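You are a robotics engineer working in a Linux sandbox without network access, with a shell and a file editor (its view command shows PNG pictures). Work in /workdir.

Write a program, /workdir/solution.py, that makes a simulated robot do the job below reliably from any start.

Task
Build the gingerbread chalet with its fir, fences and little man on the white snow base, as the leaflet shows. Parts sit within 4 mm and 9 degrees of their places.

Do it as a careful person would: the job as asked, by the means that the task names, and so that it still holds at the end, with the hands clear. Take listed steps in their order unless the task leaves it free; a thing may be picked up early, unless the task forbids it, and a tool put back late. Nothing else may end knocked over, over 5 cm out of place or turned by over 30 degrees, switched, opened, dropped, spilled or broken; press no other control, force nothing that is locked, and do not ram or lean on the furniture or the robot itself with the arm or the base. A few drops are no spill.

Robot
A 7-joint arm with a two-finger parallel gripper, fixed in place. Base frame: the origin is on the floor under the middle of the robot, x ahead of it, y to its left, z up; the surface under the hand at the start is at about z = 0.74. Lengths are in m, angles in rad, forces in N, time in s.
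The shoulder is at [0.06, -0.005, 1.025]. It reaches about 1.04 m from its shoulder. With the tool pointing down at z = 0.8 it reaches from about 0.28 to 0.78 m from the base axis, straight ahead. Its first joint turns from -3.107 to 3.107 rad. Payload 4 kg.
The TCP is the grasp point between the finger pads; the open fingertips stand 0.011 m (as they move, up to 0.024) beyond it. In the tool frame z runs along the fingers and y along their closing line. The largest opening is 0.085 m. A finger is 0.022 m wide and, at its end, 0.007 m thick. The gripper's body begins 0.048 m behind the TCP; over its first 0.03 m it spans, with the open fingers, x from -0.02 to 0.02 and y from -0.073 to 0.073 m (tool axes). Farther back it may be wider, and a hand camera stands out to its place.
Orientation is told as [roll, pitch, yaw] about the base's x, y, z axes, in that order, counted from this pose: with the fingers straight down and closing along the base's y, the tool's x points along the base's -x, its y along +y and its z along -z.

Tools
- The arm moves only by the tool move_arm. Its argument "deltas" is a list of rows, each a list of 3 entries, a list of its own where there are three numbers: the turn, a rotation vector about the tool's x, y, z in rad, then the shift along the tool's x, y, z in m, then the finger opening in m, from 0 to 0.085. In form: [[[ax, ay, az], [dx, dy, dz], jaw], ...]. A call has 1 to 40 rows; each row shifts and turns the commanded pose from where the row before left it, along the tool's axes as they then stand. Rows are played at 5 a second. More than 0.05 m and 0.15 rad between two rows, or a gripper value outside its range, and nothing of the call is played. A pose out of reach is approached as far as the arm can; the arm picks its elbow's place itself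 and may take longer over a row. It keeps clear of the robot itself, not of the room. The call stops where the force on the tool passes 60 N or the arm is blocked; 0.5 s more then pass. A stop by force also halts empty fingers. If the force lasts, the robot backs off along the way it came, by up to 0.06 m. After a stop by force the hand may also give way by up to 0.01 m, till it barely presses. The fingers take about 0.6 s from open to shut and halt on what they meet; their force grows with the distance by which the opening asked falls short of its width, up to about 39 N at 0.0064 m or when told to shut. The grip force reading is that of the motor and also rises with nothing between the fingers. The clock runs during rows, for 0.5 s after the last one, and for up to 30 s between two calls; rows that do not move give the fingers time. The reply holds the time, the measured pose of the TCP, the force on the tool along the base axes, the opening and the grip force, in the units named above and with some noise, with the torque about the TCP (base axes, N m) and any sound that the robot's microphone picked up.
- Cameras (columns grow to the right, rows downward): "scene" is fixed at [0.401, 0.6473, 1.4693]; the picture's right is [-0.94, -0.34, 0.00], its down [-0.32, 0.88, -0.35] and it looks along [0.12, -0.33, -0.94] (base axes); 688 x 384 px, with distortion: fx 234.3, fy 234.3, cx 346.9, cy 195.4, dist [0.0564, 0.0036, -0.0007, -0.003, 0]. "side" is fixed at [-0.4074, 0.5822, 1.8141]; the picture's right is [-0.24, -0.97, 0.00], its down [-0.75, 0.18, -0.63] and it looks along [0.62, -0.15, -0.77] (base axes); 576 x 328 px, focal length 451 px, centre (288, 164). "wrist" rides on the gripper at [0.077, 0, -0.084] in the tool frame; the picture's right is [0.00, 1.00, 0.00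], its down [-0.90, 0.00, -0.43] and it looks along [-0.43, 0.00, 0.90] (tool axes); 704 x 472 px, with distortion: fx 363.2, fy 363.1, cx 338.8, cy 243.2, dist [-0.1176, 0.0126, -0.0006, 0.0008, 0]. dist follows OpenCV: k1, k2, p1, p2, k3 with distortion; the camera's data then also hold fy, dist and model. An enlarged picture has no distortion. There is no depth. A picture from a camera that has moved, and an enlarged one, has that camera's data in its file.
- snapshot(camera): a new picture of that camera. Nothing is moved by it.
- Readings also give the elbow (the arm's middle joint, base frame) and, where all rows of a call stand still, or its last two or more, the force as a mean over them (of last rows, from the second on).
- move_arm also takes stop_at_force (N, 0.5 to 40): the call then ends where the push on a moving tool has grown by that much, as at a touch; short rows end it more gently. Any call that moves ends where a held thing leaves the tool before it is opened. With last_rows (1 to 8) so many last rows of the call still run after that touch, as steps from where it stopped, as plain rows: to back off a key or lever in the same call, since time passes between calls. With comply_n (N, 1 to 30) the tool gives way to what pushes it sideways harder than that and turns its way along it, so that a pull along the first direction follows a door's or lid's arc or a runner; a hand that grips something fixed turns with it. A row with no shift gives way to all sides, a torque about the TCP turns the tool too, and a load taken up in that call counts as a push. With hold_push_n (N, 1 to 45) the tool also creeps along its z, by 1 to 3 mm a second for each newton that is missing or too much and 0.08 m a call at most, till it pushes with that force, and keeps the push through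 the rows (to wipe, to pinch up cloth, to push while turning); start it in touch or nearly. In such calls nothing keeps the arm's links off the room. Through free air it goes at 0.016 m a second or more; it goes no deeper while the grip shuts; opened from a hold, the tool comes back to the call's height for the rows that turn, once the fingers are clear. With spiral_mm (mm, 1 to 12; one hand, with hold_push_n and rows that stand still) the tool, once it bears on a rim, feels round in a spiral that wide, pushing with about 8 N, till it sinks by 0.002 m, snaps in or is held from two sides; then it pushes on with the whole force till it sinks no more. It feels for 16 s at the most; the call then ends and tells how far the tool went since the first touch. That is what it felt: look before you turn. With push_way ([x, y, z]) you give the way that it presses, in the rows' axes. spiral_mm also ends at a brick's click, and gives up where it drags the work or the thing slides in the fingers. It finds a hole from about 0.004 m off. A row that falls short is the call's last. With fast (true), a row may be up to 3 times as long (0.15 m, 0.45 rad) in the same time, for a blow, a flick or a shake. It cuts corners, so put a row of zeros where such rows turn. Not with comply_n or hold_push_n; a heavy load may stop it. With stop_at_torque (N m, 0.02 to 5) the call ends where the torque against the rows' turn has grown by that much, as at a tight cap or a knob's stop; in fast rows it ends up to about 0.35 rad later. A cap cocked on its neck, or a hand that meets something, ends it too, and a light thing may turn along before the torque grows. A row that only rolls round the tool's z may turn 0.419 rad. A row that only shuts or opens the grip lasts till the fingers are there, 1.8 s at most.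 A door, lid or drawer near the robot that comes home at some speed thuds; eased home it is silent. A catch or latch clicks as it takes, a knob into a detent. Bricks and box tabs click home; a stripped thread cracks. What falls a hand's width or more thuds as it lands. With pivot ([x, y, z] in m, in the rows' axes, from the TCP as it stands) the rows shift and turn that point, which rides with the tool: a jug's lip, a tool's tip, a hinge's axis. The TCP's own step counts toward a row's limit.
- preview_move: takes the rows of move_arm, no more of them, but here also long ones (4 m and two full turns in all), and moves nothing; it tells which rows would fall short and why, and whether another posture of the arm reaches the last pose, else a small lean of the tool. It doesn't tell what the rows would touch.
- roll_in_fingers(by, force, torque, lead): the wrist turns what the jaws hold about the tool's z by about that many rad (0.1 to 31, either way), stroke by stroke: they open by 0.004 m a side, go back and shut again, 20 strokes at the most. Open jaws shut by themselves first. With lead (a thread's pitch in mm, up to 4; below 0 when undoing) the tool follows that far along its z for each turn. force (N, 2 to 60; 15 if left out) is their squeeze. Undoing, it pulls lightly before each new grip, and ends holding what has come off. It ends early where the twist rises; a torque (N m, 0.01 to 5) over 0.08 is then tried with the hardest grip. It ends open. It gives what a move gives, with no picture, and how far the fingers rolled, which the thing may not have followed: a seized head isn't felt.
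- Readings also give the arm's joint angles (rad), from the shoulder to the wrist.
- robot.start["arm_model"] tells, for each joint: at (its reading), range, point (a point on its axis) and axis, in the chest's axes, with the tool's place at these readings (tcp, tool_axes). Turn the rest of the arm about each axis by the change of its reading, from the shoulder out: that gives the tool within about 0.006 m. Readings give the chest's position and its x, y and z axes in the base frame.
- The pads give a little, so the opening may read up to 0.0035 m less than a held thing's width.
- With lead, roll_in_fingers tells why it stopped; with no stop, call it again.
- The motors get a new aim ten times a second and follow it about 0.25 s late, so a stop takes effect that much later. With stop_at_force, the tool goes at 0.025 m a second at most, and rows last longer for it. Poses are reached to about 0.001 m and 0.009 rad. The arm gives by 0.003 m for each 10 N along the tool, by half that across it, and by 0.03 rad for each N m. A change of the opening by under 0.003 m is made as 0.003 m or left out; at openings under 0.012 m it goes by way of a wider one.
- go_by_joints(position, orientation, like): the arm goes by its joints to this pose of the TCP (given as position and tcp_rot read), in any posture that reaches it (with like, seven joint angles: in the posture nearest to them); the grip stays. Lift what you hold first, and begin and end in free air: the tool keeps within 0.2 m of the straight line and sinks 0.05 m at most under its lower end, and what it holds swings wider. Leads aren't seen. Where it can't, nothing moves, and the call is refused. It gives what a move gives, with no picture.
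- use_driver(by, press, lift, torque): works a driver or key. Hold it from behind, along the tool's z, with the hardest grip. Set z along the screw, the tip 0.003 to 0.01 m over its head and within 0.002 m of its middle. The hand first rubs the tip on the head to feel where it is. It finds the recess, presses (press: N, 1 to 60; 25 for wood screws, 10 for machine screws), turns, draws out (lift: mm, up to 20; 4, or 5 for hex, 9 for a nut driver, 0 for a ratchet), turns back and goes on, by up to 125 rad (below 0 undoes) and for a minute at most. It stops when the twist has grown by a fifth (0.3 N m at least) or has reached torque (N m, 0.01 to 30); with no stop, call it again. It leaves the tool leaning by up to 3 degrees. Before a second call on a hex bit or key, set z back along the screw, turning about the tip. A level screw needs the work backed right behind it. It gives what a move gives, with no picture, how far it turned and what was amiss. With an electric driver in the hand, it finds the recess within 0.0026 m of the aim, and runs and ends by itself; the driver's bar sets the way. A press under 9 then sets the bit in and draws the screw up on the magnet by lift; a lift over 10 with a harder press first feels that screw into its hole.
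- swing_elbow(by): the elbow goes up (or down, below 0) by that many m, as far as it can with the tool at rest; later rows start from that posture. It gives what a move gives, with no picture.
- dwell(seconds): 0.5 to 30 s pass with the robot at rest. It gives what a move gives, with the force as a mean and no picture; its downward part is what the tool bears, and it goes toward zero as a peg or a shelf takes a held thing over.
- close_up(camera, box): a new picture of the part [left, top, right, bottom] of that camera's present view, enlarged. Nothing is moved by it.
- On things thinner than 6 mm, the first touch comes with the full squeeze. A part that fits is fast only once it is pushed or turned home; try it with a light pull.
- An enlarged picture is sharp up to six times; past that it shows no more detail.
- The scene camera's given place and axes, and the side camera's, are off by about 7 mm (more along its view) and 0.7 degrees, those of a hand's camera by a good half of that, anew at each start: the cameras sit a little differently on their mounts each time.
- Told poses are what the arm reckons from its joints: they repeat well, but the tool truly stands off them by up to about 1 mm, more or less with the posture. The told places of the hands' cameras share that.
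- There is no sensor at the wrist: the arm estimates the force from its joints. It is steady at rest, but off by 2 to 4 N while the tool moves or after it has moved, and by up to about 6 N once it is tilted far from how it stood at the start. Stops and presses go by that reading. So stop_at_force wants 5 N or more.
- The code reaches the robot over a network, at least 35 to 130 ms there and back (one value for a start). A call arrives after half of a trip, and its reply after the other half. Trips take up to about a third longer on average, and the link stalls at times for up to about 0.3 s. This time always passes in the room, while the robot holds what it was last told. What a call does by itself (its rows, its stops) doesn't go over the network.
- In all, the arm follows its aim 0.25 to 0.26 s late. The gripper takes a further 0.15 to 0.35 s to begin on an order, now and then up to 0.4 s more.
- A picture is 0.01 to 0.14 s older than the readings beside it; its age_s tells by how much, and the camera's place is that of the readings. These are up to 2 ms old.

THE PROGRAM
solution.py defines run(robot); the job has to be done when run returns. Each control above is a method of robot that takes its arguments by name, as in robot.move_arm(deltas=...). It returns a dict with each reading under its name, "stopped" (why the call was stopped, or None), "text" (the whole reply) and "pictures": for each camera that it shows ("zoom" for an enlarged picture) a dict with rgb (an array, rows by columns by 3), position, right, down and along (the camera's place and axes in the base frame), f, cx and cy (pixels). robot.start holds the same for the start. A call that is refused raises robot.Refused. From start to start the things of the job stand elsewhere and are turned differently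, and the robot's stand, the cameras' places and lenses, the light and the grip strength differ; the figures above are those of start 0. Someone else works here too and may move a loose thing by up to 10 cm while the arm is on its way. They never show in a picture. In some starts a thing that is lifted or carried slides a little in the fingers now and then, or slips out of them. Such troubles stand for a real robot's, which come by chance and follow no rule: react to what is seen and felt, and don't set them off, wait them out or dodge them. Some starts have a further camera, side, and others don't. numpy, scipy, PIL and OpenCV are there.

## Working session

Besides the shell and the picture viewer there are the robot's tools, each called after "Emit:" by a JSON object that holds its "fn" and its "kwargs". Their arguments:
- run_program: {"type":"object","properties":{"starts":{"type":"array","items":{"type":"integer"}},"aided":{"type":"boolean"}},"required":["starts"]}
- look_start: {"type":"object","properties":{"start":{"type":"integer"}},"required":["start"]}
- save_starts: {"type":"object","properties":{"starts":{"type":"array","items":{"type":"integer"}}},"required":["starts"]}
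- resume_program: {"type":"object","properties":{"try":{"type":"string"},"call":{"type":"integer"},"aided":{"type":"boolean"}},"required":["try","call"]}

Start 0 reads:
clock: 0.0
position: [0.4307, 0.1618, 1.0509]
tcp_rot: [0.0, 0.0, 0.0]
ft_force: [0.0, 0.0, 0.0]
wrist_torque: [0.0, 0.0, 0.0]
finger_gap: 0.0851
finger_force: 0.0
joint angles: [-0.042, 0.291, -0.602, 1.553, 0.168, 1.347, 2.564]
elbow: [0.177, -0.0109, 1.4292]
chest position: [-0.0002, -0.0001, 1.025]
chest axes: [[1.0, -0.0002, 0.0], [0.0002, 1.0, 0.0], [0.0, 0.0, 1.0]]
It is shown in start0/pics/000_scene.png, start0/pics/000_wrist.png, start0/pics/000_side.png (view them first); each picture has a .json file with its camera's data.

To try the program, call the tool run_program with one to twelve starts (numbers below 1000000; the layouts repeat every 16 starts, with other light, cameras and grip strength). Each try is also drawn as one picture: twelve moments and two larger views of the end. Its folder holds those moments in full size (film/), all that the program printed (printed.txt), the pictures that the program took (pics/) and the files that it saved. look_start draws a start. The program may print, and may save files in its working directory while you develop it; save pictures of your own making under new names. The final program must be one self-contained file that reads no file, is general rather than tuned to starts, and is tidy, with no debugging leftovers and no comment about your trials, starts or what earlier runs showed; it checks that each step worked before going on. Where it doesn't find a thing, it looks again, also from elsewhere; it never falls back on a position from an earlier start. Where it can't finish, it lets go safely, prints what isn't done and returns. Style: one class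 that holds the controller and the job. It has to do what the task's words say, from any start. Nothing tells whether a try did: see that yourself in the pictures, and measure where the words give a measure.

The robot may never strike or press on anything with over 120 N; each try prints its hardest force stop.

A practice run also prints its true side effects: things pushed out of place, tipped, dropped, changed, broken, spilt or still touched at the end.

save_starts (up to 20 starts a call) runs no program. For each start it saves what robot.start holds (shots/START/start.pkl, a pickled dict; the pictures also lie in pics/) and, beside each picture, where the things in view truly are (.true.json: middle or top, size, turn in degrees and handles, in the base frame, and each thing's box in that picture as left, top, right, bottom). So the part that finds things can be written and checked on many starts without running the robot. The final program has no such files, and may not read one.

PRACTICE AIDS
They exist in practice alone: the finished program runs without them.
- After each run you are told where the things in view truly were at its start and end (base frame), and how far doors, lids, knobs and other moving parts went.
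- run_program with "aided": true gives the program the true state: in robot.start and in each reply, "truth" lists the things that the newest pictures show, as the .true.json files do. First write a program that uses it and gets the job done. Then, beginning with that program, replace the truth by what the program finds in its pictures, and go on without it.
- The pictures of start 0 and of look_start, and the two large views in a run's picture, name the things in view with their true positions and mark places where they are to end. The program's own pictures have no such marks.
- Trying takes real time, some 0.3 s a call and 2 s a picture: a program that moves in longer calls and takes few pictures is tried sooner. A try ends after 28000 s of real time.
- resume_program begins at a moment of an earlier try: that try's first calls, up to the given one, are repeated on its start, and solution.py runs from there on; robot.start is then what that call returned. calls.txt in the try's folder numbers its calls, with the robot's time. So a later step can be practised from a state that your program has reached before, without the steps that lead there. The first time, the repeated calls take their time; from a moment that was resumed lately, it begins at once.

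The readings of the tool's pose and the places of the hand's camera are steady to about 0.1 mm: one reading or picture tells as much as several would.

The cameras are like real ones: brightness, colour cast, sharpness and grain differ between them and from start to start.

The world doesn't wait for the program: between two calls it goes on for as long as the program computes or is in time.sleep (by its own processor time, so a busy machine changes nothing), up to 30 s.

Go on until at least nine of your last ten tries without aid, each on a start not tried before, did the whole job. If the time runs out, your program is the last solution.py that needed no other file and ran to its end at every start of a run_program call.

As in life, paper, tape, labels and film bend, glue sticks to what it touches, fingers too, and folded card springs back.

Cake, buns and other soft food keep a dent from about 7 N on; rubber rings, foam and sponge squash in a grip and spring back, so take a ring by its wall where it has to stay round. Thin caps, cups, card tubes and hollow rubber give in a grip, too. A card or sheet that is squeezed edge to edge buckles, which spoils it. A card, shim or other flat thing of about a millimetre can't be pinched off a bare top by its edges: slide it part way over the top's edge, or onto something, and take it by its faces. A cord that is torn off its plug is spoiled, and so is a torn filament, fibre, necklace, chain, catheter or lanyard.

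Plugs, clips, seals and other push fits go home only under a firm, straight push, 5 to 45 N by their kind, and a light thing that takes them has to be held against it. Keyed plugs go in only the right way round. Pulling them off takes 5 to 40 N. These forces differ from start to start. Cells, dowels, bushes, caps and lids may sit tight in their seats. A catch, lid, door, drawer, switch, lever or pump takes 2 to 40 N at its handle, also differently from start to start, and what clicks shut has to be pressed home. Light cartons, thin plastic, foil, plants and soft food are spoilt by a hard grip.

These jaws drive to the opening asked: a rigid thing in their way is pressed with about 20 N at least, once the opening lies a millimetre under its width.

```bash
cd /workdir; ls -laR . | head -50; nproc; free -g; python3 -c "import cv2, scipy, numpy; print(cv2.__version__, scipy.__version__, numpy.__version__)"; python3 --version
```

```text
.:
total 16
drwxr-xr-x  4 agent agent 4096 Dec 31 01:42 .
drwxr-xr-x 22 root  root  4096 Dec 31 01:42 ..
drwxr-xr-x  2 agent agent 4096 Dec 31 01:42 pics
drwxr-xr-x  3 agent agent 4096 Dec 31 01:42 start0

./pics:
total 8
drwxr-xr-x 2 agent agent 4096 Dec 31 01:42 .
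drwxr-xr-x 4 agent agent 4096 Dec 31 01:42 ..

./start0:
total 12
drwxr-xr-x 3 agent agent 4096 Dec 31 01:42 .
drwxr-xr-x 4 agent agent 4096 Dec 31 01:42 ..
drwxr-xr-x 2 agent agent 4096 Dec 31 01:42 pics

./start0/pics:
total 1196
drwxr-xr-x 2 agent agent   4096 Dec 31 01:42 .
drwxr-xr-x 3 agent agent   4096 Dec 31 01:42 ..
-rw-r--r-- 1 agent agent    275 Jan  1  1970 000_scene.json
-rw-r--r-- 1 agent agent 409037 Jan  1  1970 000_scene.png
-rw-r--r-- 1 agent agent    200 Jan  1  1970 000_side.json
-rw-r--r-- 1 agent agent 349573 Jan  1  1970 000_side.png
-rw-r--r-- 1 agent agent    276 Jan  1  1970 000_wrist.json
-rw-r--r-- 1 agent agent 442239 Jan  1  1970 000_wrist.png
2
               total        used        free      shared  buff/cache   available
Mem:               3           0           3           0           0           3
Swap:              0           0           0
4.12.0 1.16.1 2.3.5
Python 3.13.15
```

View /workdir/start0/pics/000_scene.png

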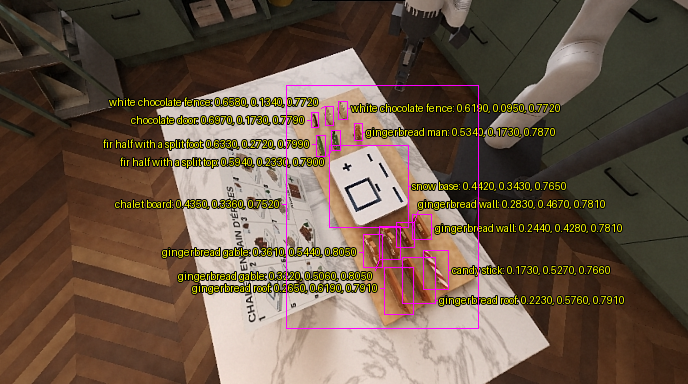

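View /workdir/start0/pics/000_wrist.png

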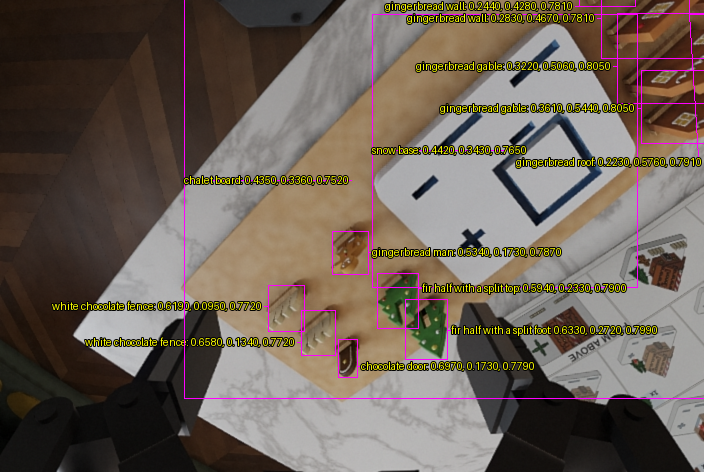

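View /workdir/start0/pics/000_side.png

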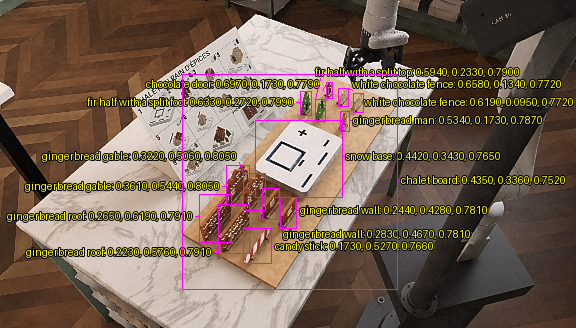

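Emit:
{"fn": "save_starts", "kwargs": {"starts": [0,1,2,3,4,5,6,7,8,9,10,11,12,13,14,15]}}

```text
shots/0: start.pkl, pics/000_scene.true.json, pics/000_wrist.true.json, pics/000_side.true.json
shots/1: start.pkl, pics/000_scene.true.json, pics/000_wrist.true.json, pics/000_side.true.json
shots/2: start.pkl, pics/000_scene.true.json, pics/000_wrist.true.json, pics/000_side.true.json
shots/3: start.pkl, pics/000_scene.true.json, pics/000_wrist.true.json, pics/000_side.true.json
shots/4: start.pkl, pics/000_scene.true.json, pics/000_wrist.true.json, pics/000_side.true.json
shots/5: start.pkl, pics/000_scene.true.json, pics/000_wrist.true.json, pics/000_side.true.json
shots/6: start.pkl, pics/000_scene.true.json, pics/000_wrist.true.json, pics/000_side.true.json
shots/7: start.pkl, pics/000_scene.true.json, pics/000_wrist.true.json, pics/000_side.true.json
shots/8: start.pkl, pics/000_scene.true.json, pics/000_wrist.true.json, pics/000_side.true.json
shots/9: start.pkl, pics/000_scene.true.json, pics/000_wrist.true.json, pics/000_side.true.json
shots/10: start.pkl, pics/000_scene.true.json, pics/000_wrist.true.json, pics/000_side.true.json
shots/11: start.pkl, pics/000_scene.true.json, pics/000_wrist.true.json, pics/000_side.true.json
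shots/12: start.pkl, pics/000_scene.true.json, pics/000_wrist.true.json, pics/000_side.true.json
shots/13: start.pkl, pics/000_scene.true.json, pics/000_wrist.true.json, pics/000_side.true.json
shots/14: start.pkl, pics/000_scene.true.json, pics/000_wrist.true.json, pics/000_side.true.json
shots/15: start.pkl, pics/000_scene.true.json, pics/000_wrist.true.json, pics/000_side.true.json
```

```bash
cd /workdir; cat start0/pics/*.json; echo; ls -R shots | head -40
```

```text
{"position": [0.401, 0.6473, 1.4693], "right": [-0.9413, -0.3377, 0.0], "down": [-0.3158, 0.8803, -0.354], "along": [0.1195, -0.3332, -0.9352], "f": 234.3, "cx": 346.9, "cy": 195.4, "fy": 234.3, "dist": [0.0564, 0.0036, -0.0007, -0.003, 0], "model": "radial", "age_s": 0.121}{"position": [-0.4074, 0.5822, 1.8141], "right": [-0.2376, -0.9714, 0.0], "down": [-0.7508, 0.1836, -0.6345], "along": [0.6163, -0.1507, -0.7729], "f": 450.6, "cx": 288.0, "cy": 164.0, "age_s": 0.104}{"position": [0.3532, 0.1624, 1.1355], "right": [0.0009, 1.0, -0.0001], "down": [0.9029, -0.0008, 0.4298], "along": [0.4298, -0.0005, -0.9029], "f": 363.2, "cx": 338.8, "cy": 243.2, "fy": 363.1, "dist": [-0.1176, 0.0126, -0.0006, 0.0008, 0], "model": "radial", "age_s": 0.043}
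shots:
0
1
10
11
12
13
14
15
2
3
4
5
6
7
8
9

shots/0:
pics
start.pkl

shots/0/pics:
000_scene.json
000_scene.png
000_scene.true.json
000_side.json
000_side.png
000_side.true.json
000_wrist.json
000_wrist.png
000_wrist.true.json

shots/1:
pics
start.pkl

shots/1/pics:
000_scene.json
000_scene.png
```

```bash
cd /workdir; python3 -c "
import json,pickle
d=json.load(open('shots/0/pics/000_scene.true.json'))
for t in (d if isinstance(d,list) else d.items()): print(t)
s=pickle.load(open('shots/0/start.pkl','rb'))
for k,v in s.items():
    if k=='pictures':
        for c,p in v.items(): print(c,{a:(b.shape if a=='rgb' else b) for a,b in p.items()})
    else: print(k,v)
"; ls shots/*/pics | grep -c side.png
```

```text
('time_s', 0.0)
('things', [{'name': 'snow base', 'centre': [0.442, 0.343, 0.765], 'size': [0.24, 0.18, 0.026], 'yaw': -45.0, 'tilt': 0, 'foot_top_z': [0.752, 0.778], 'box': [329, 145, 408, 227]}, {'name': 'gingerbread gable', 'centre': [0.322, 0.506, 0.805], 'size': [0.09, 0.01, 0.107], 'yaw': -45.0, 'tilt': 0, 'foot_top_z': [0.752, 0.859], 'box': [379, 226, 400, 259]}, {'name': 'gingerbread wall', 'centre': [0.244, 0.428, 0.781], 'size': [0.068, 0.01, 0.058], 'yaw': -45.0, 'tilt': 0, 'foot_top_z': [0.752, 0.81], 'box': [412, 214, 431, 239]}, {'name': 'gingerbread roof', 'centre': [0.223, 0.576, 0.791], 'size': [0.116, 0.078, 0.008], 'yaw': -45.0, 'tilt': 90, 'foot_top_z': [0.752, 0.83], 'box': [402, 257, 435, 303]}, {'name': 'white chocolate fence', 'centre': [0.619, 0.095, 0.772], 'size': [0.056, 0.008, 0.04], 'yaw': -45.0, 'tilt': 0, 'foot_top_z': [0.752, 0.792], 'box': [338, 101, 347, 119]}, {'name': 'gingerbread gable', 'centre': [0.361, 0.544, 0.805], 'size': [0.09, 0.01, 0.107], 'yaw': -45.0, 'tilt': 0, 'foot_top_z': [0.752, 0.859], 'box': [363, 234, 382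, 267]}, {'name': 'gingerbread wall', 'centre': [0.283, 0.467, 0.781], 'size': [0.068, 0.01, 0.058], 'yaw': -45.0, 'tilt': 0, 'foot_top_z': [0.752, 0.81], 'box': [396, 222, 414, 247]}, {'name': 'gingerbread roof', 'centre': [0.265, 0.619, 0.791], 'size': [0.116, 0.078, 0.008], 'yaw': -45.0, 'tilt': 90, 'foot_top_z': [0.752, 0.83], 'box': [384, 267, 413, 314]}, {'name': 'white chocolate fence', 'centre': [0.658, 0.134, 0.772], 'size': [0.056, 0.008, 0.04], 'yaw': -45.0, 'tilt': 0, 'foot_top_z': [0.752, 0.792], 'box': [325, 106, 333, 125]}, {'name': 'candy stick', 'centre': [0.173, 0.527, 0.766], 'size': [0.013, 0.013, 0.11], 'yaw': -116.0, 'tilt': 90, 'foot_top_z': [0.76, 0.773], 'box': [423, 250, 448, 289]}, {'name': 'chocolate door', 'centre': [0.697, 0.173, 0.779], 'size': [0.028, 0.008, 0.054], 'yaw': -45.0, 'tilt': 0, 'foot_top_z': [0.752, 0.806], 'box': [311, 112, 318, 127]}, {'name': 'fir half with a split top', 'centre': [0.594, 0.233, 0.79], 'size': [0.062, 0.008, 0.076], 'yaw': -45.0, 'tilt': 0, 'foot_top_z': [0.752, 0.828], 'box': [331, 130, 340, 150]}, {'name': 'fir half with a split foot', 'centre': [0.633, 0.272, 0.799], 'size': [0.062, 0.008, 0.094], 'yaw': -45.0, 'tilt': 0, 'foot_top_z': [0.752, 0.846], 'box': [316, 135, 325, 156]}, {'name': 'gingerbread man', 'centre': [0.534, 0.173, 0.787], 'size': [0.048, 0.008, 0.07], 'yaw': -45.0, 'tilt': 0, 'foot_top_z': [0.752, 0.822], 'box': [354, 123, 362, 140]}, {'name': 'chalet board', 'centre': [0.435, 0.336, 0.752], 'size': [0.78, 0.3, 0.025], 'yaw': -45.0, 'tilt': 0, 'foot_top_z': [0.74, 0.765], 'box': [286, 85, 478, 328]}])
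stopped None
text clock: 0.0
position: [0.4307, 0.1618, 1.0509]
tcp_rot: [0.0, 0.0, 0.0]
ft_force: [0.0, 0.0, 0.0]
wrist_torque: [0.0, 0.0, 0.0]
finger_gap: 0.0851
finger_force: 0.0
joint angles: [-0.042, 0.291, -0.602, 1.553, 0.168, 1.347, 2.564]
elbow: [0.177, -0.0109, 1.4292]
chest position: [-0.0002, -0.0001, 1.025]
chest axes: [[1.0, -0.0002, 0.0], [0.0002, 1.0, 0.0], [0.0, 0.0, 1.0]]
clock 0.0
position [0.4307, 0.1618, 1.0509]
tcp_rot [0.0, 0.0, 0.0]
ft_force [0.0, 0.0, 0.0]
wrist_torque [0.0, 0.0, 0.0]
finger_gap 0.0851
finger_force 0.0
joint angles [-0.042, 0.291, -0.602, 1.553, 0.168, 1.347, 2.564]
elbow [0.177, -0.0109, 1.4292]
chest position [-0.0002, -0.0001, 1.025]
chest axes [[1.0, -0.0002, 0.0], [0.0002, 1.0, 0.0], [0.0, 0.0, 1.0]]
scene {'position': array([0.401 , 0.6473, 1.4693]), 'right': array([-0.9413, -0.3377,  0.    ]), 'down': array([-0.3158,  0.8803, -0.354 ]), 'along': array([ 0.1195, -0.3332, -0.9352]), 'f': 234.3, 'cx': 346.9, 'cy': 195.4, 'fy': 234.3, 'dist': array([ 0.0564,  0.0036, -0.0007, -0.003 ,  0.    ]), 'model': 'radial', 'age_s': 0.121, 'rgb': (384, 688, 3)}
wrist {'position': array([0.3532, 0.1624, 1.1355]), 'right': array([ 9.e-04,  1.e+00, -1.e-04]), 'down': array([ 9.029e-01, -8.000e-04,  4.298e-01]), 'along': array([ 4.298e-01, -5.000e-04, -9.029e-01]), 'f': 363.2, 'cx': 338.8, 'cy': 243.2, 'fy': 363.1, 'dist': array([-0.1176,  0.0126, -0.0006,  0.0008,  0.    ]), 'model': 'radial', 'age_s': 0.043, 'rgb': (472, 704, 3)}
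side {'position': array([-0.4074,  0.5822,  1.8141]), 'right': array([-0.2376, -0.9714,  0.    ]), 'down': array([-0.7508,  0.1836, -0.6345]), 'along': array([ 0.6163, -0.1507, -0.7729]), 'f': 450.6, 'cx': 288.0, 'cy': 164.0, 'age_s': 0.104, 'rgb': (328, 576, 3)}
arm_model {'at': [-0.04206, 0.29164, -0.60249, 1.55404, 0.16755, 1.34792, 2.56319], 'range': [[-3.05433, 3.05433], [-2.19911, 2.19911], [-3.05433, 3.05433], [0.03491, 2.53073], [-3.05433, 3.05433], [-2.04204, 2.04204], [-3.05433, 3.05433]], 'point': [[0.06, 0.0, -0.1284], [0.0598, -0.0054, 0.0], [0.1199, -0.0143, 0.2015], [0.1771, -0.0114, 0.404], [0.3442, 0.105, 0.359], [0.4306, 0.1616, 0.3357], [0.4305, 0.1618, 0.1682]], 'axis': [[0.0, 0.0, 1.0], [0.0421, 0.9991, 0.0], [-0.2873, 0.0121, -0.9578], [-0.5076, 0.846, 0.163], [-0.817, -0.5327, 0.2208], [-0.5461, 0.8377, 0.0003], [-0.0001, -0.0004, 1.0]], 'slides': [False, False, False, False, False, False, False], 'tcp': [0.4306, 0.1618, 0.0262], 'tool_axes': [[-1.0, 0.0006, -0.0001], [0.0006, 1.0, 0.0004], [0.0001, 0.0004, -1.0]]}
16
```

View /workdir/shots/0/pics/000_wrist.png

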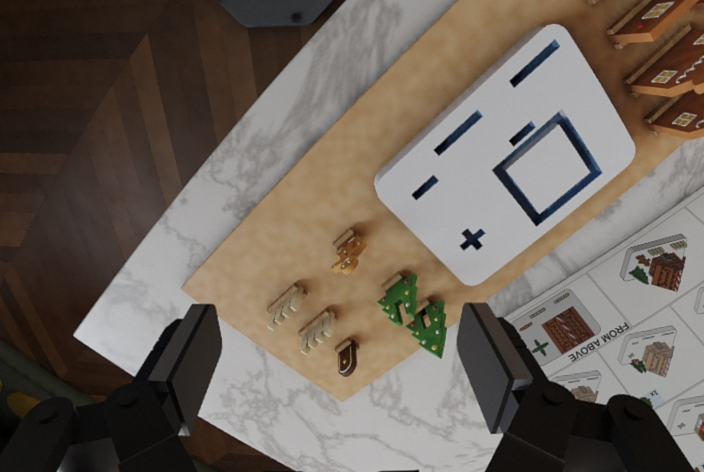

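```bash
cd /workdir; mkdir -p v; cat > mont.py <<'E'
import cv2,numpy as np,sys
def mont(ims,cols,w=None):
    if w: ims=[cv2.resize(i,(w,int(i.shape[0]*w/i.shape[1])),interpolation=cv2.INTER_AREA if w<i.shape[1] else cv2.INTER_CUBIC) for i in ims]
    H=max(i.shape[0] for i in ims);W=max(i.shape[1] for i in ims)
    rows=(len(ims)+cols-1)//cols
    o=np.zeros((rows*H,cols*W,3),np.uint8)
    for k,i in enumerate(ims):
        o[k//cols*H:k//cols*H+i.shape[0],k%cols*W:k%cols*W+i.shape[1]]=i
    return o
if __name__=='__main__':
    out,cols,w=sys.argv[1],int(sys.argv[2]),int(sys.argv[3])
    ims=[]
    for f in sys.argv[4:]:
        i=cv2.imread(f); cv2.putText(i,f[-28:],(5,15),0,.5,(0,255,255),1); ims.append(i)
    cv2.imwrite(out,mont(ims,cols,w or None))
E
python3 mont.py v/a.png 3 0 $(for i in 0 1 2 3 4 5 6 7 8; do echo shots/$i/pics/000_scene.png; done)
python3 mont.py v/b.png 3 0 $(for i in 9 10 11 12 13 14 15; do echo shots/$i/pics/000_scene.png; done)
python3 - <<'E'
import json,pickle,numpy as np
for s in range(16):
    T={}
    st=pickle.load(open(f'shots/{s}/start.pkl','rb'))
    d=json.load(open(f'shots/{s}/pics/000_scene.true.json'))['things']
    b=[t for t in d if t['name']=='chalet board'][0]
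    a=np.radians(b['yaw']);R=np.array([[np.cos(a),-np.sin(a)],[np.sin(a),np.cos(a)]])
    print('START',s,st['position'],st['tcp_rot'],st['chest position'],'board',b['centre'],b['yaw'],b['size'],b['foot_top_z'], list(st['pictures']))
    for t in sorted(d,key=lambda t:t['name']):
        if t is b: continue
        p=R.T@(np.array(t['centre'][:2])-b['centre'][:2])
        if s<4: print('   ',t['name'],np.round(p*1000),round((t['centre'][2]-b['foot_top_z'][0])*1000),t['size'],t['yaw']-b['yaw'],t['tilt'])
E
```

```text
START 0 [0.4307, 0.1618, 1.0509] [0.0, 0.0, 0.0] [-0.0002, -0.0001, 1.025] board [0.435, 0.336, 0.752] -45.0 [0.78, 0.3, 0.025] [0.74, 0.765] ['scene', 'wrist', 'side']
    candy stick [-320.  -50.] 26 [0.013, 0.013, 0.11] -71.0 90
    chocolate door [301.  70.] 39 [0.028, 0.008, 0.054] 0.0 0
    fir half with a split foot [185.  95.] 59 [0.062, 0.008, 0.094] 0.0 0
    fir half with a split top [185.  40.] 50 [0.062, 0.008, 0.076] 0.0 0
    gingerbread gable [-200.   40.] 65 [0.09, 0.01, 0.107] 0.0 0
    gingerbread gable [-199.   95.] 65 [0.09, 0.01, 0.107] 0.0 0
    gingerbread man [185. -45.] 47 [0.048, 0.008, 0.07] 0.0 0
    gingerbread roof [-320.   20.] 51 [0.116, 0.078, 0.008] 0.0 90
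    gingerbread roof [-320.   80.] 51 [0.116, 0.078, 0.008] 0.0 90
    gingerbread wall [-200.  -70.] 41 [0.068, 0.01, 0.058] 0.0 0
    gingerbread wall [-200.  -15.] 41 [0.068, 0.01, 0.058] 0.0 0
    snow base [ 0. 10.] 25 [0.24, 0.18, 0.026] 0.0 0
    white chocolate fence [301. -40.] 32 [0.056, 0.008, 0.04] 0.0 0
    white chocolate fence [301.  15.] 32 [0.056, 0.008, 0.04] 0.0 0
START 1 [0.5106, 0.018, 1.0036] [0.0, 0.0, 0.0] [0.0, 0.0, 1.0248] board [0.575, 0.325, 0.752] -44.0 [0.78, 0.3, 0.025] [0.74, 0.765] ['scene', 'wrist', 'side']
    candy stick [-320.  -47.] 26 [0.013, 0.013, 0.11] -71.0 90
    chocolate door [300.  68.] 39 [0.028, 0.008, 0.054] 0.0 0
    fir half with a split foot [186.  94.] 59 [0.062, 0.008, 0.094] 0.0 0
    fir half with a split top [185.  38.] 50 [0.062, 0.008, 0.076] 0.0 0
    gingerbread gable [-200.   42.] 65 [0.09, 0.01, 0.107] 0.0 0
    gingerbread gable [-199.   97.] 65 [0.09, 0.01, 0.107] 0.0 0
    gingerbread man [185. -46.] 47 [0.048, 0.008, 0.07] 0.0 0
    gingerbread roof [-319.   23.] 51 [0.116, 0.078, 0.008] 0.0 90
    gingerbread roof [-319.   83.] 51 [0.116, 0.078, 0.008] 0.0 90
    gingerbread wall [-201.  -69.] 41 [0.068, 0.01, 0.058] 0.0 0
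    gingerbread wall [-200.  -13.] 41 [0.068, 0.01, 0.058] 0.0 0
    snow base [ 0. 10.] 25 [0.24, 0.18, 0.026] 0.0 0
    white chocolate fence [300. -43.] 32 [0.056, 0.008, 0.04] 0.0 0
    white chocolate fence [300.  13.] 32 [0.056, 0.008, 0.04] 0.0 0
START 2 [0.4474, 0.1068, 1.1061] [0.002, 0.002, 0.002] [0.0, 0.0001, 1.025] board [0.495, -0.12, 0.752] -90.0 [0.78, 0.3, 0.025] [0.74, 0.765] ['scene', 'wrist', 'side']
    candy stick [-320.  -50.] 26 [0.013, 0.013, 0.11] -12.0 90
    chocolate door [300.  70.] 39 [0.028, 0.008, 0.054] 0.0 0
    fir half with a split foot [185.  95.] 59 [0.062, 0.008, 0.094] 0.0 0
    fir half with a split top [185.  40.] 50 [0.062, 0.008, 0.076] 0.0 0
    gingerbread gable [-200.   40.] 65 [0.09, 0.01, 0.107] 0.0 0
    gingerbread gable [-200.   95.] 65 [0.09, 0.01, 0.107] 0.0 0
    gingerbread man [185. -45.] 47 [0.048, 0.008, 0.07] 0.0 0
    gingerbread roof [-320.   20.] 51 [0.116, 0.078, 0.008] 0.0 90
    gingerbread roof [-320.   80.] 51 [0.116, 0.078, 0.008] 0.0 90
    gingerbread wall [-200.  -70.] 41 [0.068, 0.01, 0.058] 0.0 0
    gingerbread wall [-200.  -15.] 41 [0.068, 0.01, 0.058] 0.0 0
    snow base [-24. -11.] 25 [0.24, 0.18, 0.026] 261.0 0
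    white chocolate fence [300. -40.] 32 [0.056, 0.008, 0.04] 0.0 0
    white chocolate fence [300.  15.] 32 [0.056, 0.008, 0.04] 0.0 0Traceback (most recent call last):
  File "<stdin>", line 6, in <module>
IndexError: list index out of range
```

View /workdir/v/a.png

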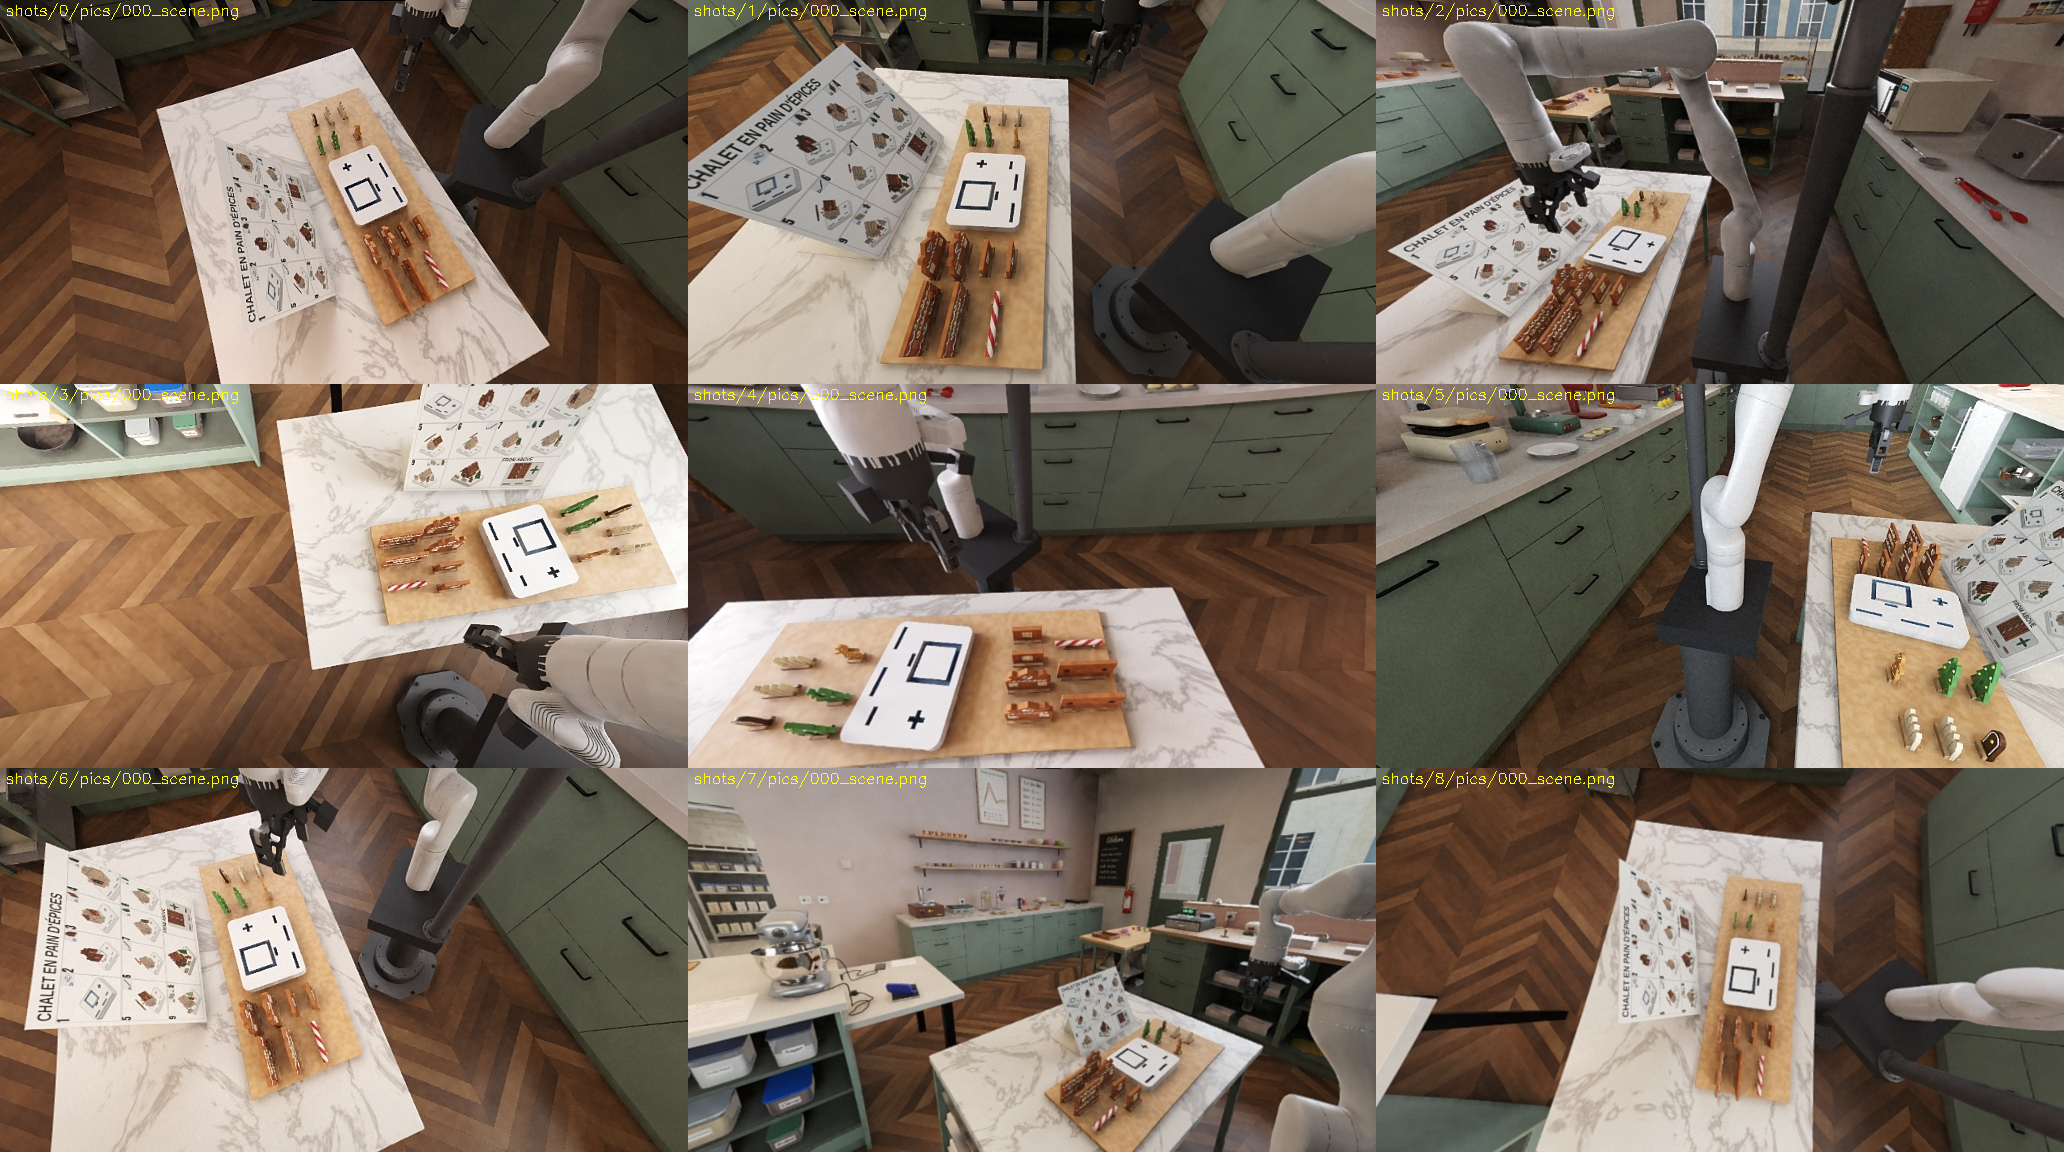

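View /workdir/v/b.png

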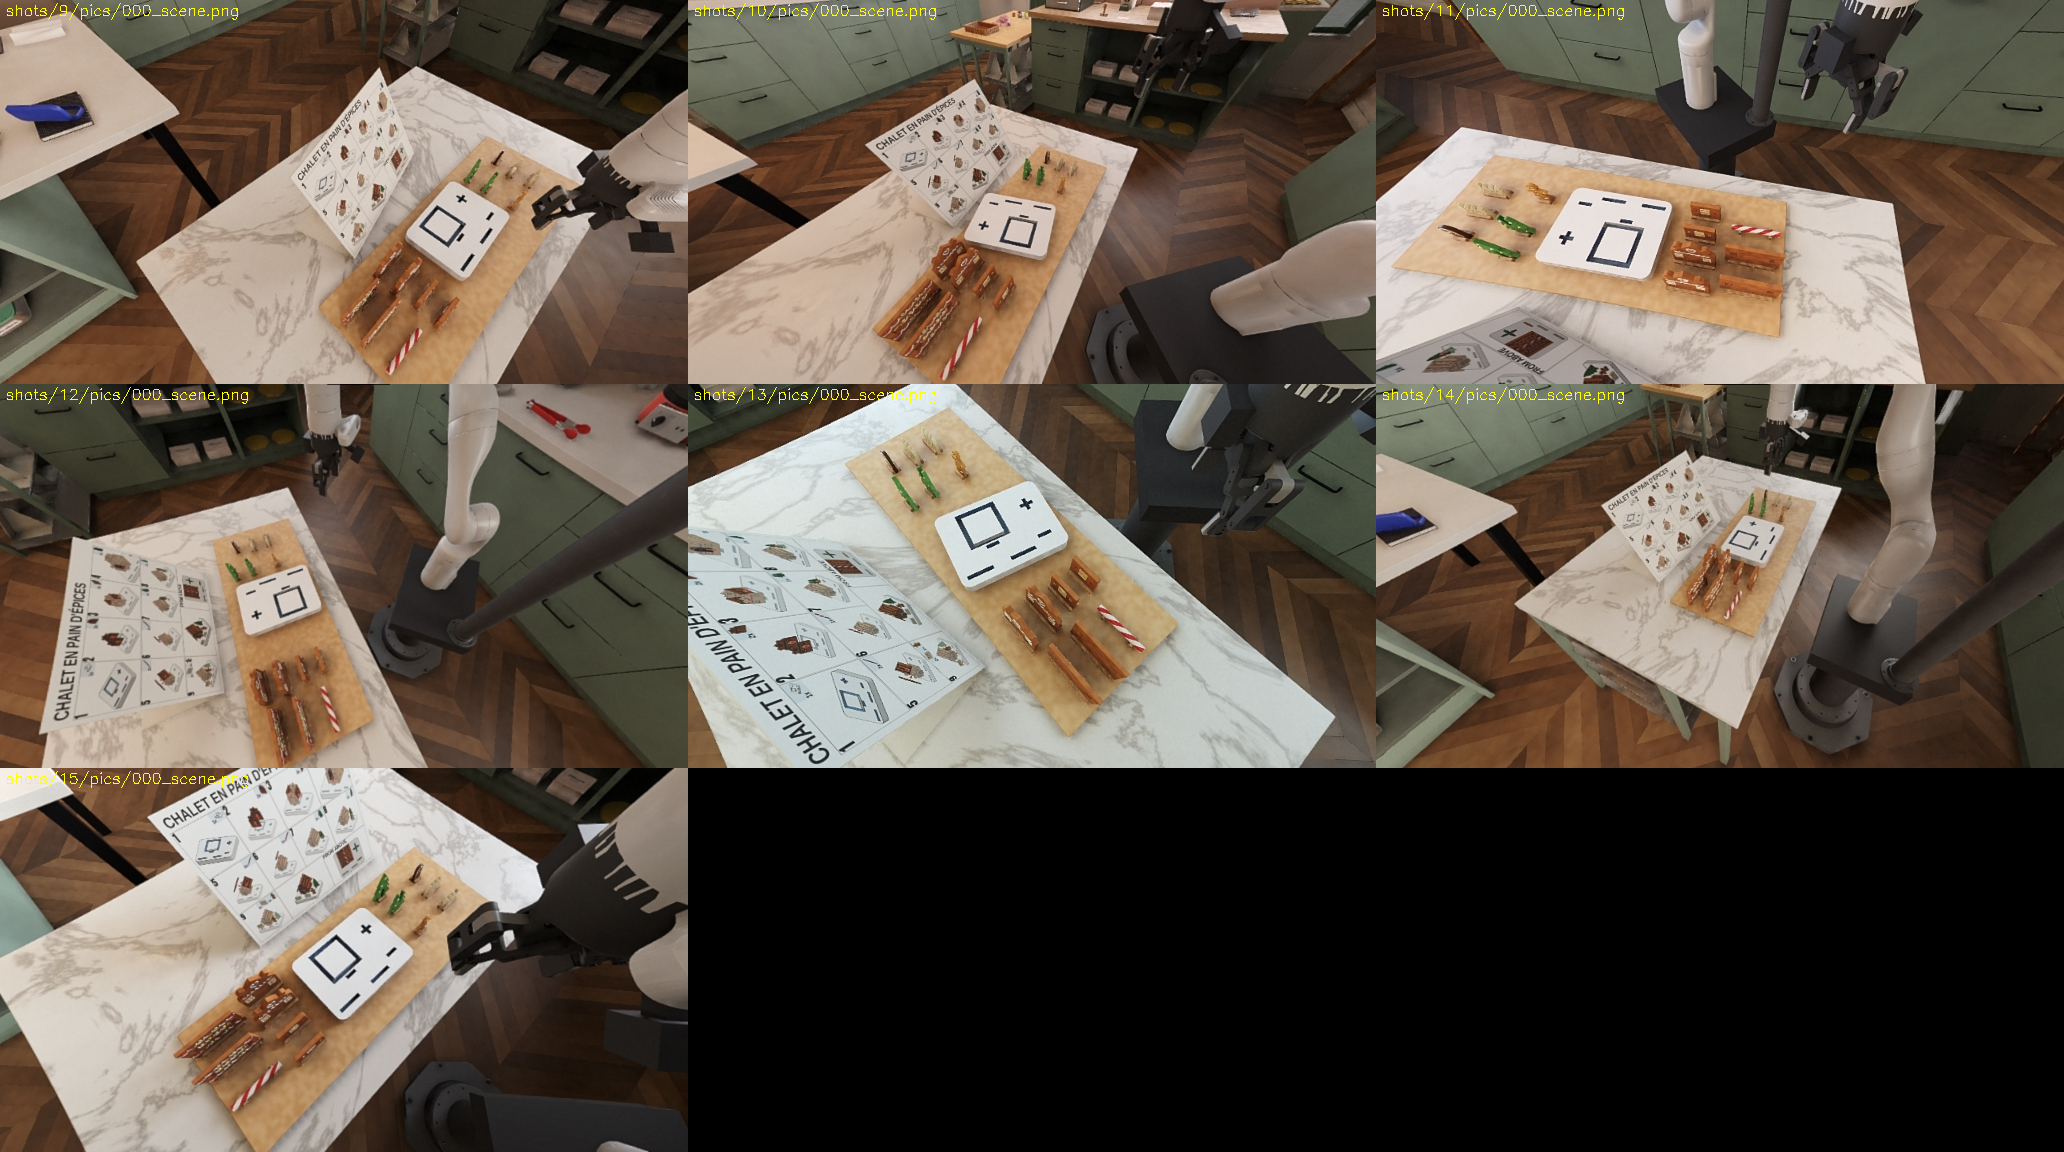

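```bash
cd /workdir; cat > truth.py <<'E'
import json,pickle,numpy as np,glob
def things(s):
    out=[]
    for f in sorted(glob.glob(f'/workdir/shots/{s}/pics/*.true.json')):
        for t in json.load(open(f))['things']:
            if not any(u['name']==t['name'] and u.get('centre')==t.get('centre') for u in out): out.append(t)
    return out
E
python3 - <<'E'
import json,pickle,numpy as np
from truth import *
for s in range(16):
    st=pickle.load(open(f'shots/{s}/start.pkl','rb'))
    d=things(s)
    b=[t for t in d if t['name']=='chalet board']
    sb=[t for t in d if t['name']=='snow base']
    print('START',s,st['position'],st['chest position'][2],len(d),[ (x['centre'],x['yaw'],x['foot_top_z']) for x in b],[ (x['centre'],x['yaw']) for x in sb], st['pictures']['scene']['rgb'].shape,st['pictures']['wrist']['rgb'].shape,st['pictures']['wrist']['f'],st['pictures']['wrist'].get('dist'))
    if not b: print([t['name'] for t in d]); continue
    b=b[0]
    a=np.radians(b['yaw']);R=np.array([[np.cos(a),-np.sin(a)],[np.sin(a),np.cos(a)]])
    o=''
    for t in sorted(d,key=lambda t:t['name']):
        if t is b: continue
        p=R.T@(np.array(t['centre'][:2])-b['centre'][:2])
        o+=f"{t['name'][-4:]}({p[0]*1000:.0f},{p[1]*1000:.0f},{(t.get('yaw',0)-b['yaw']+180)%360-180:.0f}) "
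    print('    ',o)
E
```

```text
START 0 [0.4307, 0.1618, 1.0509] 1.025 15 [([0.435, 0.336, 0.752], -45.0, [0.74, 0.765])] [([0.442, 0.343, 0.765], -45.0)] (384, 688, 3) (472, 704, 3) 363.2 [-0.1176  0.0126 -0.0006  0.0008  0.    ]
     tick(-320,-50,-71) door(301,70,0) foot(185,95,0)  top(185,40,0) able(-200,40,0) able(-199,95,0)  man(185,-45,0) roof(-320,20,0) roof(-320,80,0) wall(-200,-70,0) wall(-200,-15,0) base(0,10,0) ence(301,-40,0) ence(301,15,0) 
START 1 [0.5106, 0.018, 1.0036] 1.0248 15 [([0.575, 0.325, 0.752], -44.0, [0.74, 0.765])] [([0.582, 0.332, 0.765], -44.0)] (384, 688, 3) (472, 704, 3) 363.2 [-0.1176  0.0126 -0.0006  0.0008  0.    ]
     tick(-320,-47,-71) door(300,68,0) foot(186,94,0)  top(185,38,0) able(-200,42,0) able(-199,97,0)  man(185,-46,0) roof(-319,23,0) roof(-319,83,0) wall(-201,-69,0) wall(-200,-13,0) base(0,10,0) ence(300,-43,0) ence(300,13,0) 
START 2 [0.4474, 0.1068, 1.1061] 1.025 15 [([0.495, -0.12, 0.752], -90.0, [0.74, 0.765])] [([0.484, -0.096, 0.765], 171.0)] (384, 688, 3) (472, 704, 3) 363.2 [-0.1176  0.0126 -0.0006  0.0008  0.    ]
     tick(-320,-50,-12) door(300,70,0) foot(185,95,0)  top(185,40,0) able(-200,40,0) able(-200,95,0)  man(185,-45,0) roof(-320,20,0) roof(-320,80,0) wall(-200,-70,0) wall(-200,-15,0) base(-24,-11,-99) ence(300,-40,0) ence(300,15,0) 
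START 3 [0.1608, 0.4304, 1.0383] 1.0247 14 [] [([0.537, 0.368, 0.765], -129.0)] (384, 688, 3) (472, 704, 3) 363.2 [-0.1176  0.0126 -0.0006  0.0008  0.    ]
['snow base', 'gingerbread gable', 'gingerbread wall', 'gingerbread roof', 'white chocolate fence', 'gingerbread gable', 'gingerbread wall', 'gingerbread roof', 'white chocolate fence', 'candy stick', 'chocolate door', 'fir half with a split top', 'fir half with a split foot', 'gingerbread man']
START 4 [0.3074, 0.3505, 1.0559] 1.0247 15 [([0.413, 0.359, 0.752], -45.0, [0.74, 0.765])] [([0.444, 0.34, 0.765], 37.0)] (384, 688, 3) (472, 704, 3) 363.2 [-0.1176  0.0126 -0.0006  0.0008  0.    ]
     tick(-320,-52,-82) door(300,72,0) foot(185,96,0)  top(185,41,0) able(-199,38,0) able(-201,93,0)  man(185,-44,0) roof(-320,17,0) roof(-320,77,0) wall(-199,-71,0) wall(-199,-17,0) base(35,8,82) ence(301,-38,0) ence(300,17,0) 
START 5 [0.3906, 0.3158, 1.0306] 1.0247 15 [([0.491, 0.019, 0.752], -90.0, [0.74, 0.765])] [([0.501, 0.054, 0.765], -8.0)] (384, 688, 3) (472, 704, 3) 363.2 [-0.1176  0.0126 -0.0006  0.0008  0.    ]
     tick(-320,-50,-62) door(300,70,0) foot(185,95,0)  top(185,40,0) able(-200,40,0) able(-200,95,0)  man(185,-45,0) roof(-320,20,0) roof(-320,80,0) wall(-200,-70,0) wall(-200,-15,0) base(-35,10,82) ence(300,-40,0) ence(300,15,0) 
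START 6 [0.2963, 0.3515, 1.0955] 1.0247 15 [([0.4, 0.442, 0.752], -45.0, [0.74, 0.765])] [([0.407, 0.449, 0.765], -45.0)] (384, 688, 3) (472, 704, 3) 363.2 [-0.1176  0.0126 -0.0006  0.0008  0.    ]
     tick(-320,-50,-71) door(300,69,0) foot(185,95,0)  top(185,40,0) able(-200,40,0) able(-200,94,0)  man(185,-45,0) roof(-320,20,0) roof(-320,80,0) wall(-200,-70,0) wall(-200,-15,0) base(-0,10,0) ence(300,-41,0) ence(300,14,0) 
START 7 [0.2659, -0.3748, 1.0721] 1.0248 15 [([0.49, -0.216, 0.752], -87.0, [0.74, 0.765])] [([0.499, -0.216, 0.765], -87.0)] (384, 688, 3) (472, 704, 3) 363.2 [-0.1176  0.0126 -0.0006  0.0008  0.    ]
     tick(-320,-48,-71) door(301,67,0) foot(186,93,0)  top(185,38,0) able(-199,41,0) able(-199,97,0)  man(185,-47,0) roof(-319,22,0) roof(-319,82,0) wall(-201,-69,0) wall(-200,-14,0) base(0,9,0) ence(300,-43,0) ence(300,12,0) 
START 8 [0.0475, 0.4579, 1.0498] 1.0249 14 [] [([0.442, 0.343, 0.765], -45.0)] (384, 688, 3) (472, 704, 3) 363.2 [-0.1176  0.0126 -0.0006  0.0008  0.    ]
['snow base', 'gingerbread gable', 'gingerbread wall', 'gingerbread roof', 'white chocolate fence', 'gingerbread gable', 'gingerbread wall', 'gingerbread roof', 'white chocolate fence', 'candy stick', 'chocolate door', 'fir half with a split top', 'fir half with a split foot', 'gingerbread man']
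START 9 [0.4654, 0.2803, 1.0228] 1.0249 15 [([0.562, 0.345, 0.752], -45.0, [0.74, 0.765])] [([0.592, 0.358, 0.765], -43.0)] (384, 688, 3) (472, 704, 3) 363.2 [-0.1176  0.0126 -0.0006  0.0008  0.    ]
     tick(-320,-49,-82) door(300,69,0) foot(185,95,0)  top(185,40,0) able(-199,40,0) able(-199,95,0)  man(185,-45,0) roof(-320,20,0) roof(-320,81,0) wall(-200,-70,0) wall(-200,-15,0) base(12,30,2) ence(300,-41,0) ence(300,14,0) 
START 10 [0.4487, 0.1045, 1.1065] 1.0248 14 [] [([0.412, 0.464, 0.765], 61.0)] (384, 688, 3) (472, 704, 3) 363.2 [-0.1176  0.0126 -0.0006  0.0008  0.    ]
['snow base', 'gingerbread gable', 'gingerbread wall', 'gingerbread roof', 'white chocolate fence', 'gingerbread gable', 'gingerbread wall', 'gingerbread roof', 'white chocolate fence', 'candy stick', 'chocolate door', 'fir half with a split top', 'fir half with a split foot', 'gingerbread man']
START 11 [0.0713, 0.4538, 1.0317] 1.0248 14 [] [([0.471, 0.306, 0.765], -44.0)] (384, 688, 3) (472, 704, 3) 363.2 [-0.1176  0.0126 -0.0006  0.0008  0.    ]
['snow base', 'gingerbread gable', 'gingerbread wall', 'gingerbread roof', 'white chocolate fence', 'gingerbread gable', 'gingerbread wall', 'gingerbread roof', 'white chocolate fence', 'candy stick', 'chocolate door', 'fir half with a split top', 'fir half with a split foot', 'gingerbread man']
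START 12 [0.4591, -0.0241, 1.022] 1.0249 15 [([0.516, 0.312, 0.752], -46.0, [0.74, 0.765])] [([0.535, 0.27, 0.765], 43.0)] (384, 688, 3) (472, 704, 3) 363.2 [-0.1176  0.0126 -0.0006  0.0008  0.    ]
     tick(-319,-50,-14) door(301,70,0) foot(185,95,0)  top(185,39,0) able(-199,40,0) able(-200,96,0)  man(185,-46,0) roof(-320,20,0) roof(-320,80,0) wall(-200,-70,0) wall(-200,-16,0) base(43,-16,89) ence(300,-41,0) ence(300,14,0) 
START 13 [0.2091, 0.4095, 1.0189] 1.0246 15 [([0.511, 0.328, 0.752], -45.0, [0.74, 0.765])] [([0.497, 0.328, 0.765], -148.0)] (384, 688, 3) (472, 704, 3) 363.2 [-0.1176  0.0126 -0.0006  0.0008  0.    ]
     tick(-320,-50,-20) door(300,71,0) foot(185,95,0)  top(185,40,0) able(-200,40,0) able(-200,95,0)  man(185,-45,0) roof(-320,21,0) roof(-320,80,0) wall(-200,-70,0) wall(-200,-15,0) base(-10,-10,-103) ence(300,-40,0) ence(300,16,0) 
START 14 [0.4889, -0.2361, 1.019] 1.0249 16 [([0.486, -0.139, 0.752], -89.0, [0.74, 0.765])] [([0.496, -0.139, 0.765], -89.0)] (384, 688, 3) (472, 704, 3) 363.2 [-0.1176  0.0126 -0.0006  0.0008  0.    ]
     tick(-320,-52,-70) flet(-120,308,-4) door(299,72,0) foot(184,96,0)  top(185,41,0) able(-200,39,0) able(-200,94,0)  man(185,-43,0) roof(-321,18,0) roof(-321,78,0) wall(-199,-72,0) wall(-200,-17,0) base(0,10,0) ence(300,-38,0) ence(299,17,0) 
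START 15 [0.3211, 0.3292, 1.0654] 1.0246 15 [([0.435, 0.477, 0.752], -45.0, [0.74, 0.765])] [([0.442, 0.484, 0.765], -45.0)] (384, 688, 3) (472, 704, 3) 363.2 [-0.1176  0.0126 -0.0006  0.0008  0.    ]
     tick(-320,-50,-71) door(300,71,0) foot(185,95,0)  top(185,40,0) able(-200,40,0) able(-200,95,0)  man(185,-45,0) roof(-320,21,0) roof(-320,80,0) wall(-200,-70,0) wall(-200,-15,0) base(0,10,0) ence(300,-40,0) ence(300,16,0) 
```

Emit:
{"fn": "look_start", "kwargs": {"start": 3}}

```text
clock: 0.0
position: [0.1608, 0.4304, 1.0383]
tcp_rot: [0.0, 0.0, 0.0]
ft_force: [0.0, 0.0, 0.0]
wrist_torque: [0.0, 0.0, 0.0]
finger_gap: 0.0851
finger_force: 0.0
joint angles: [1.271, 0.335, -0.096, 1.477, 0.033, 1.332, 1.773]
elbow: [0.106, 0.1302, 1.422]
chest position: [-0.0, 0.0001, 1.0247]
chest axes: [[1.0, -0.0002, 0.0], [0.0002, 1.0, 0.0], [0.0, 0.0, 1.0]]
pictures: runs/002_start3/pics/000_scene.png, runs/002_start3/pics/000_wrist.png, runs/002_start3/pics/000_side.png
```

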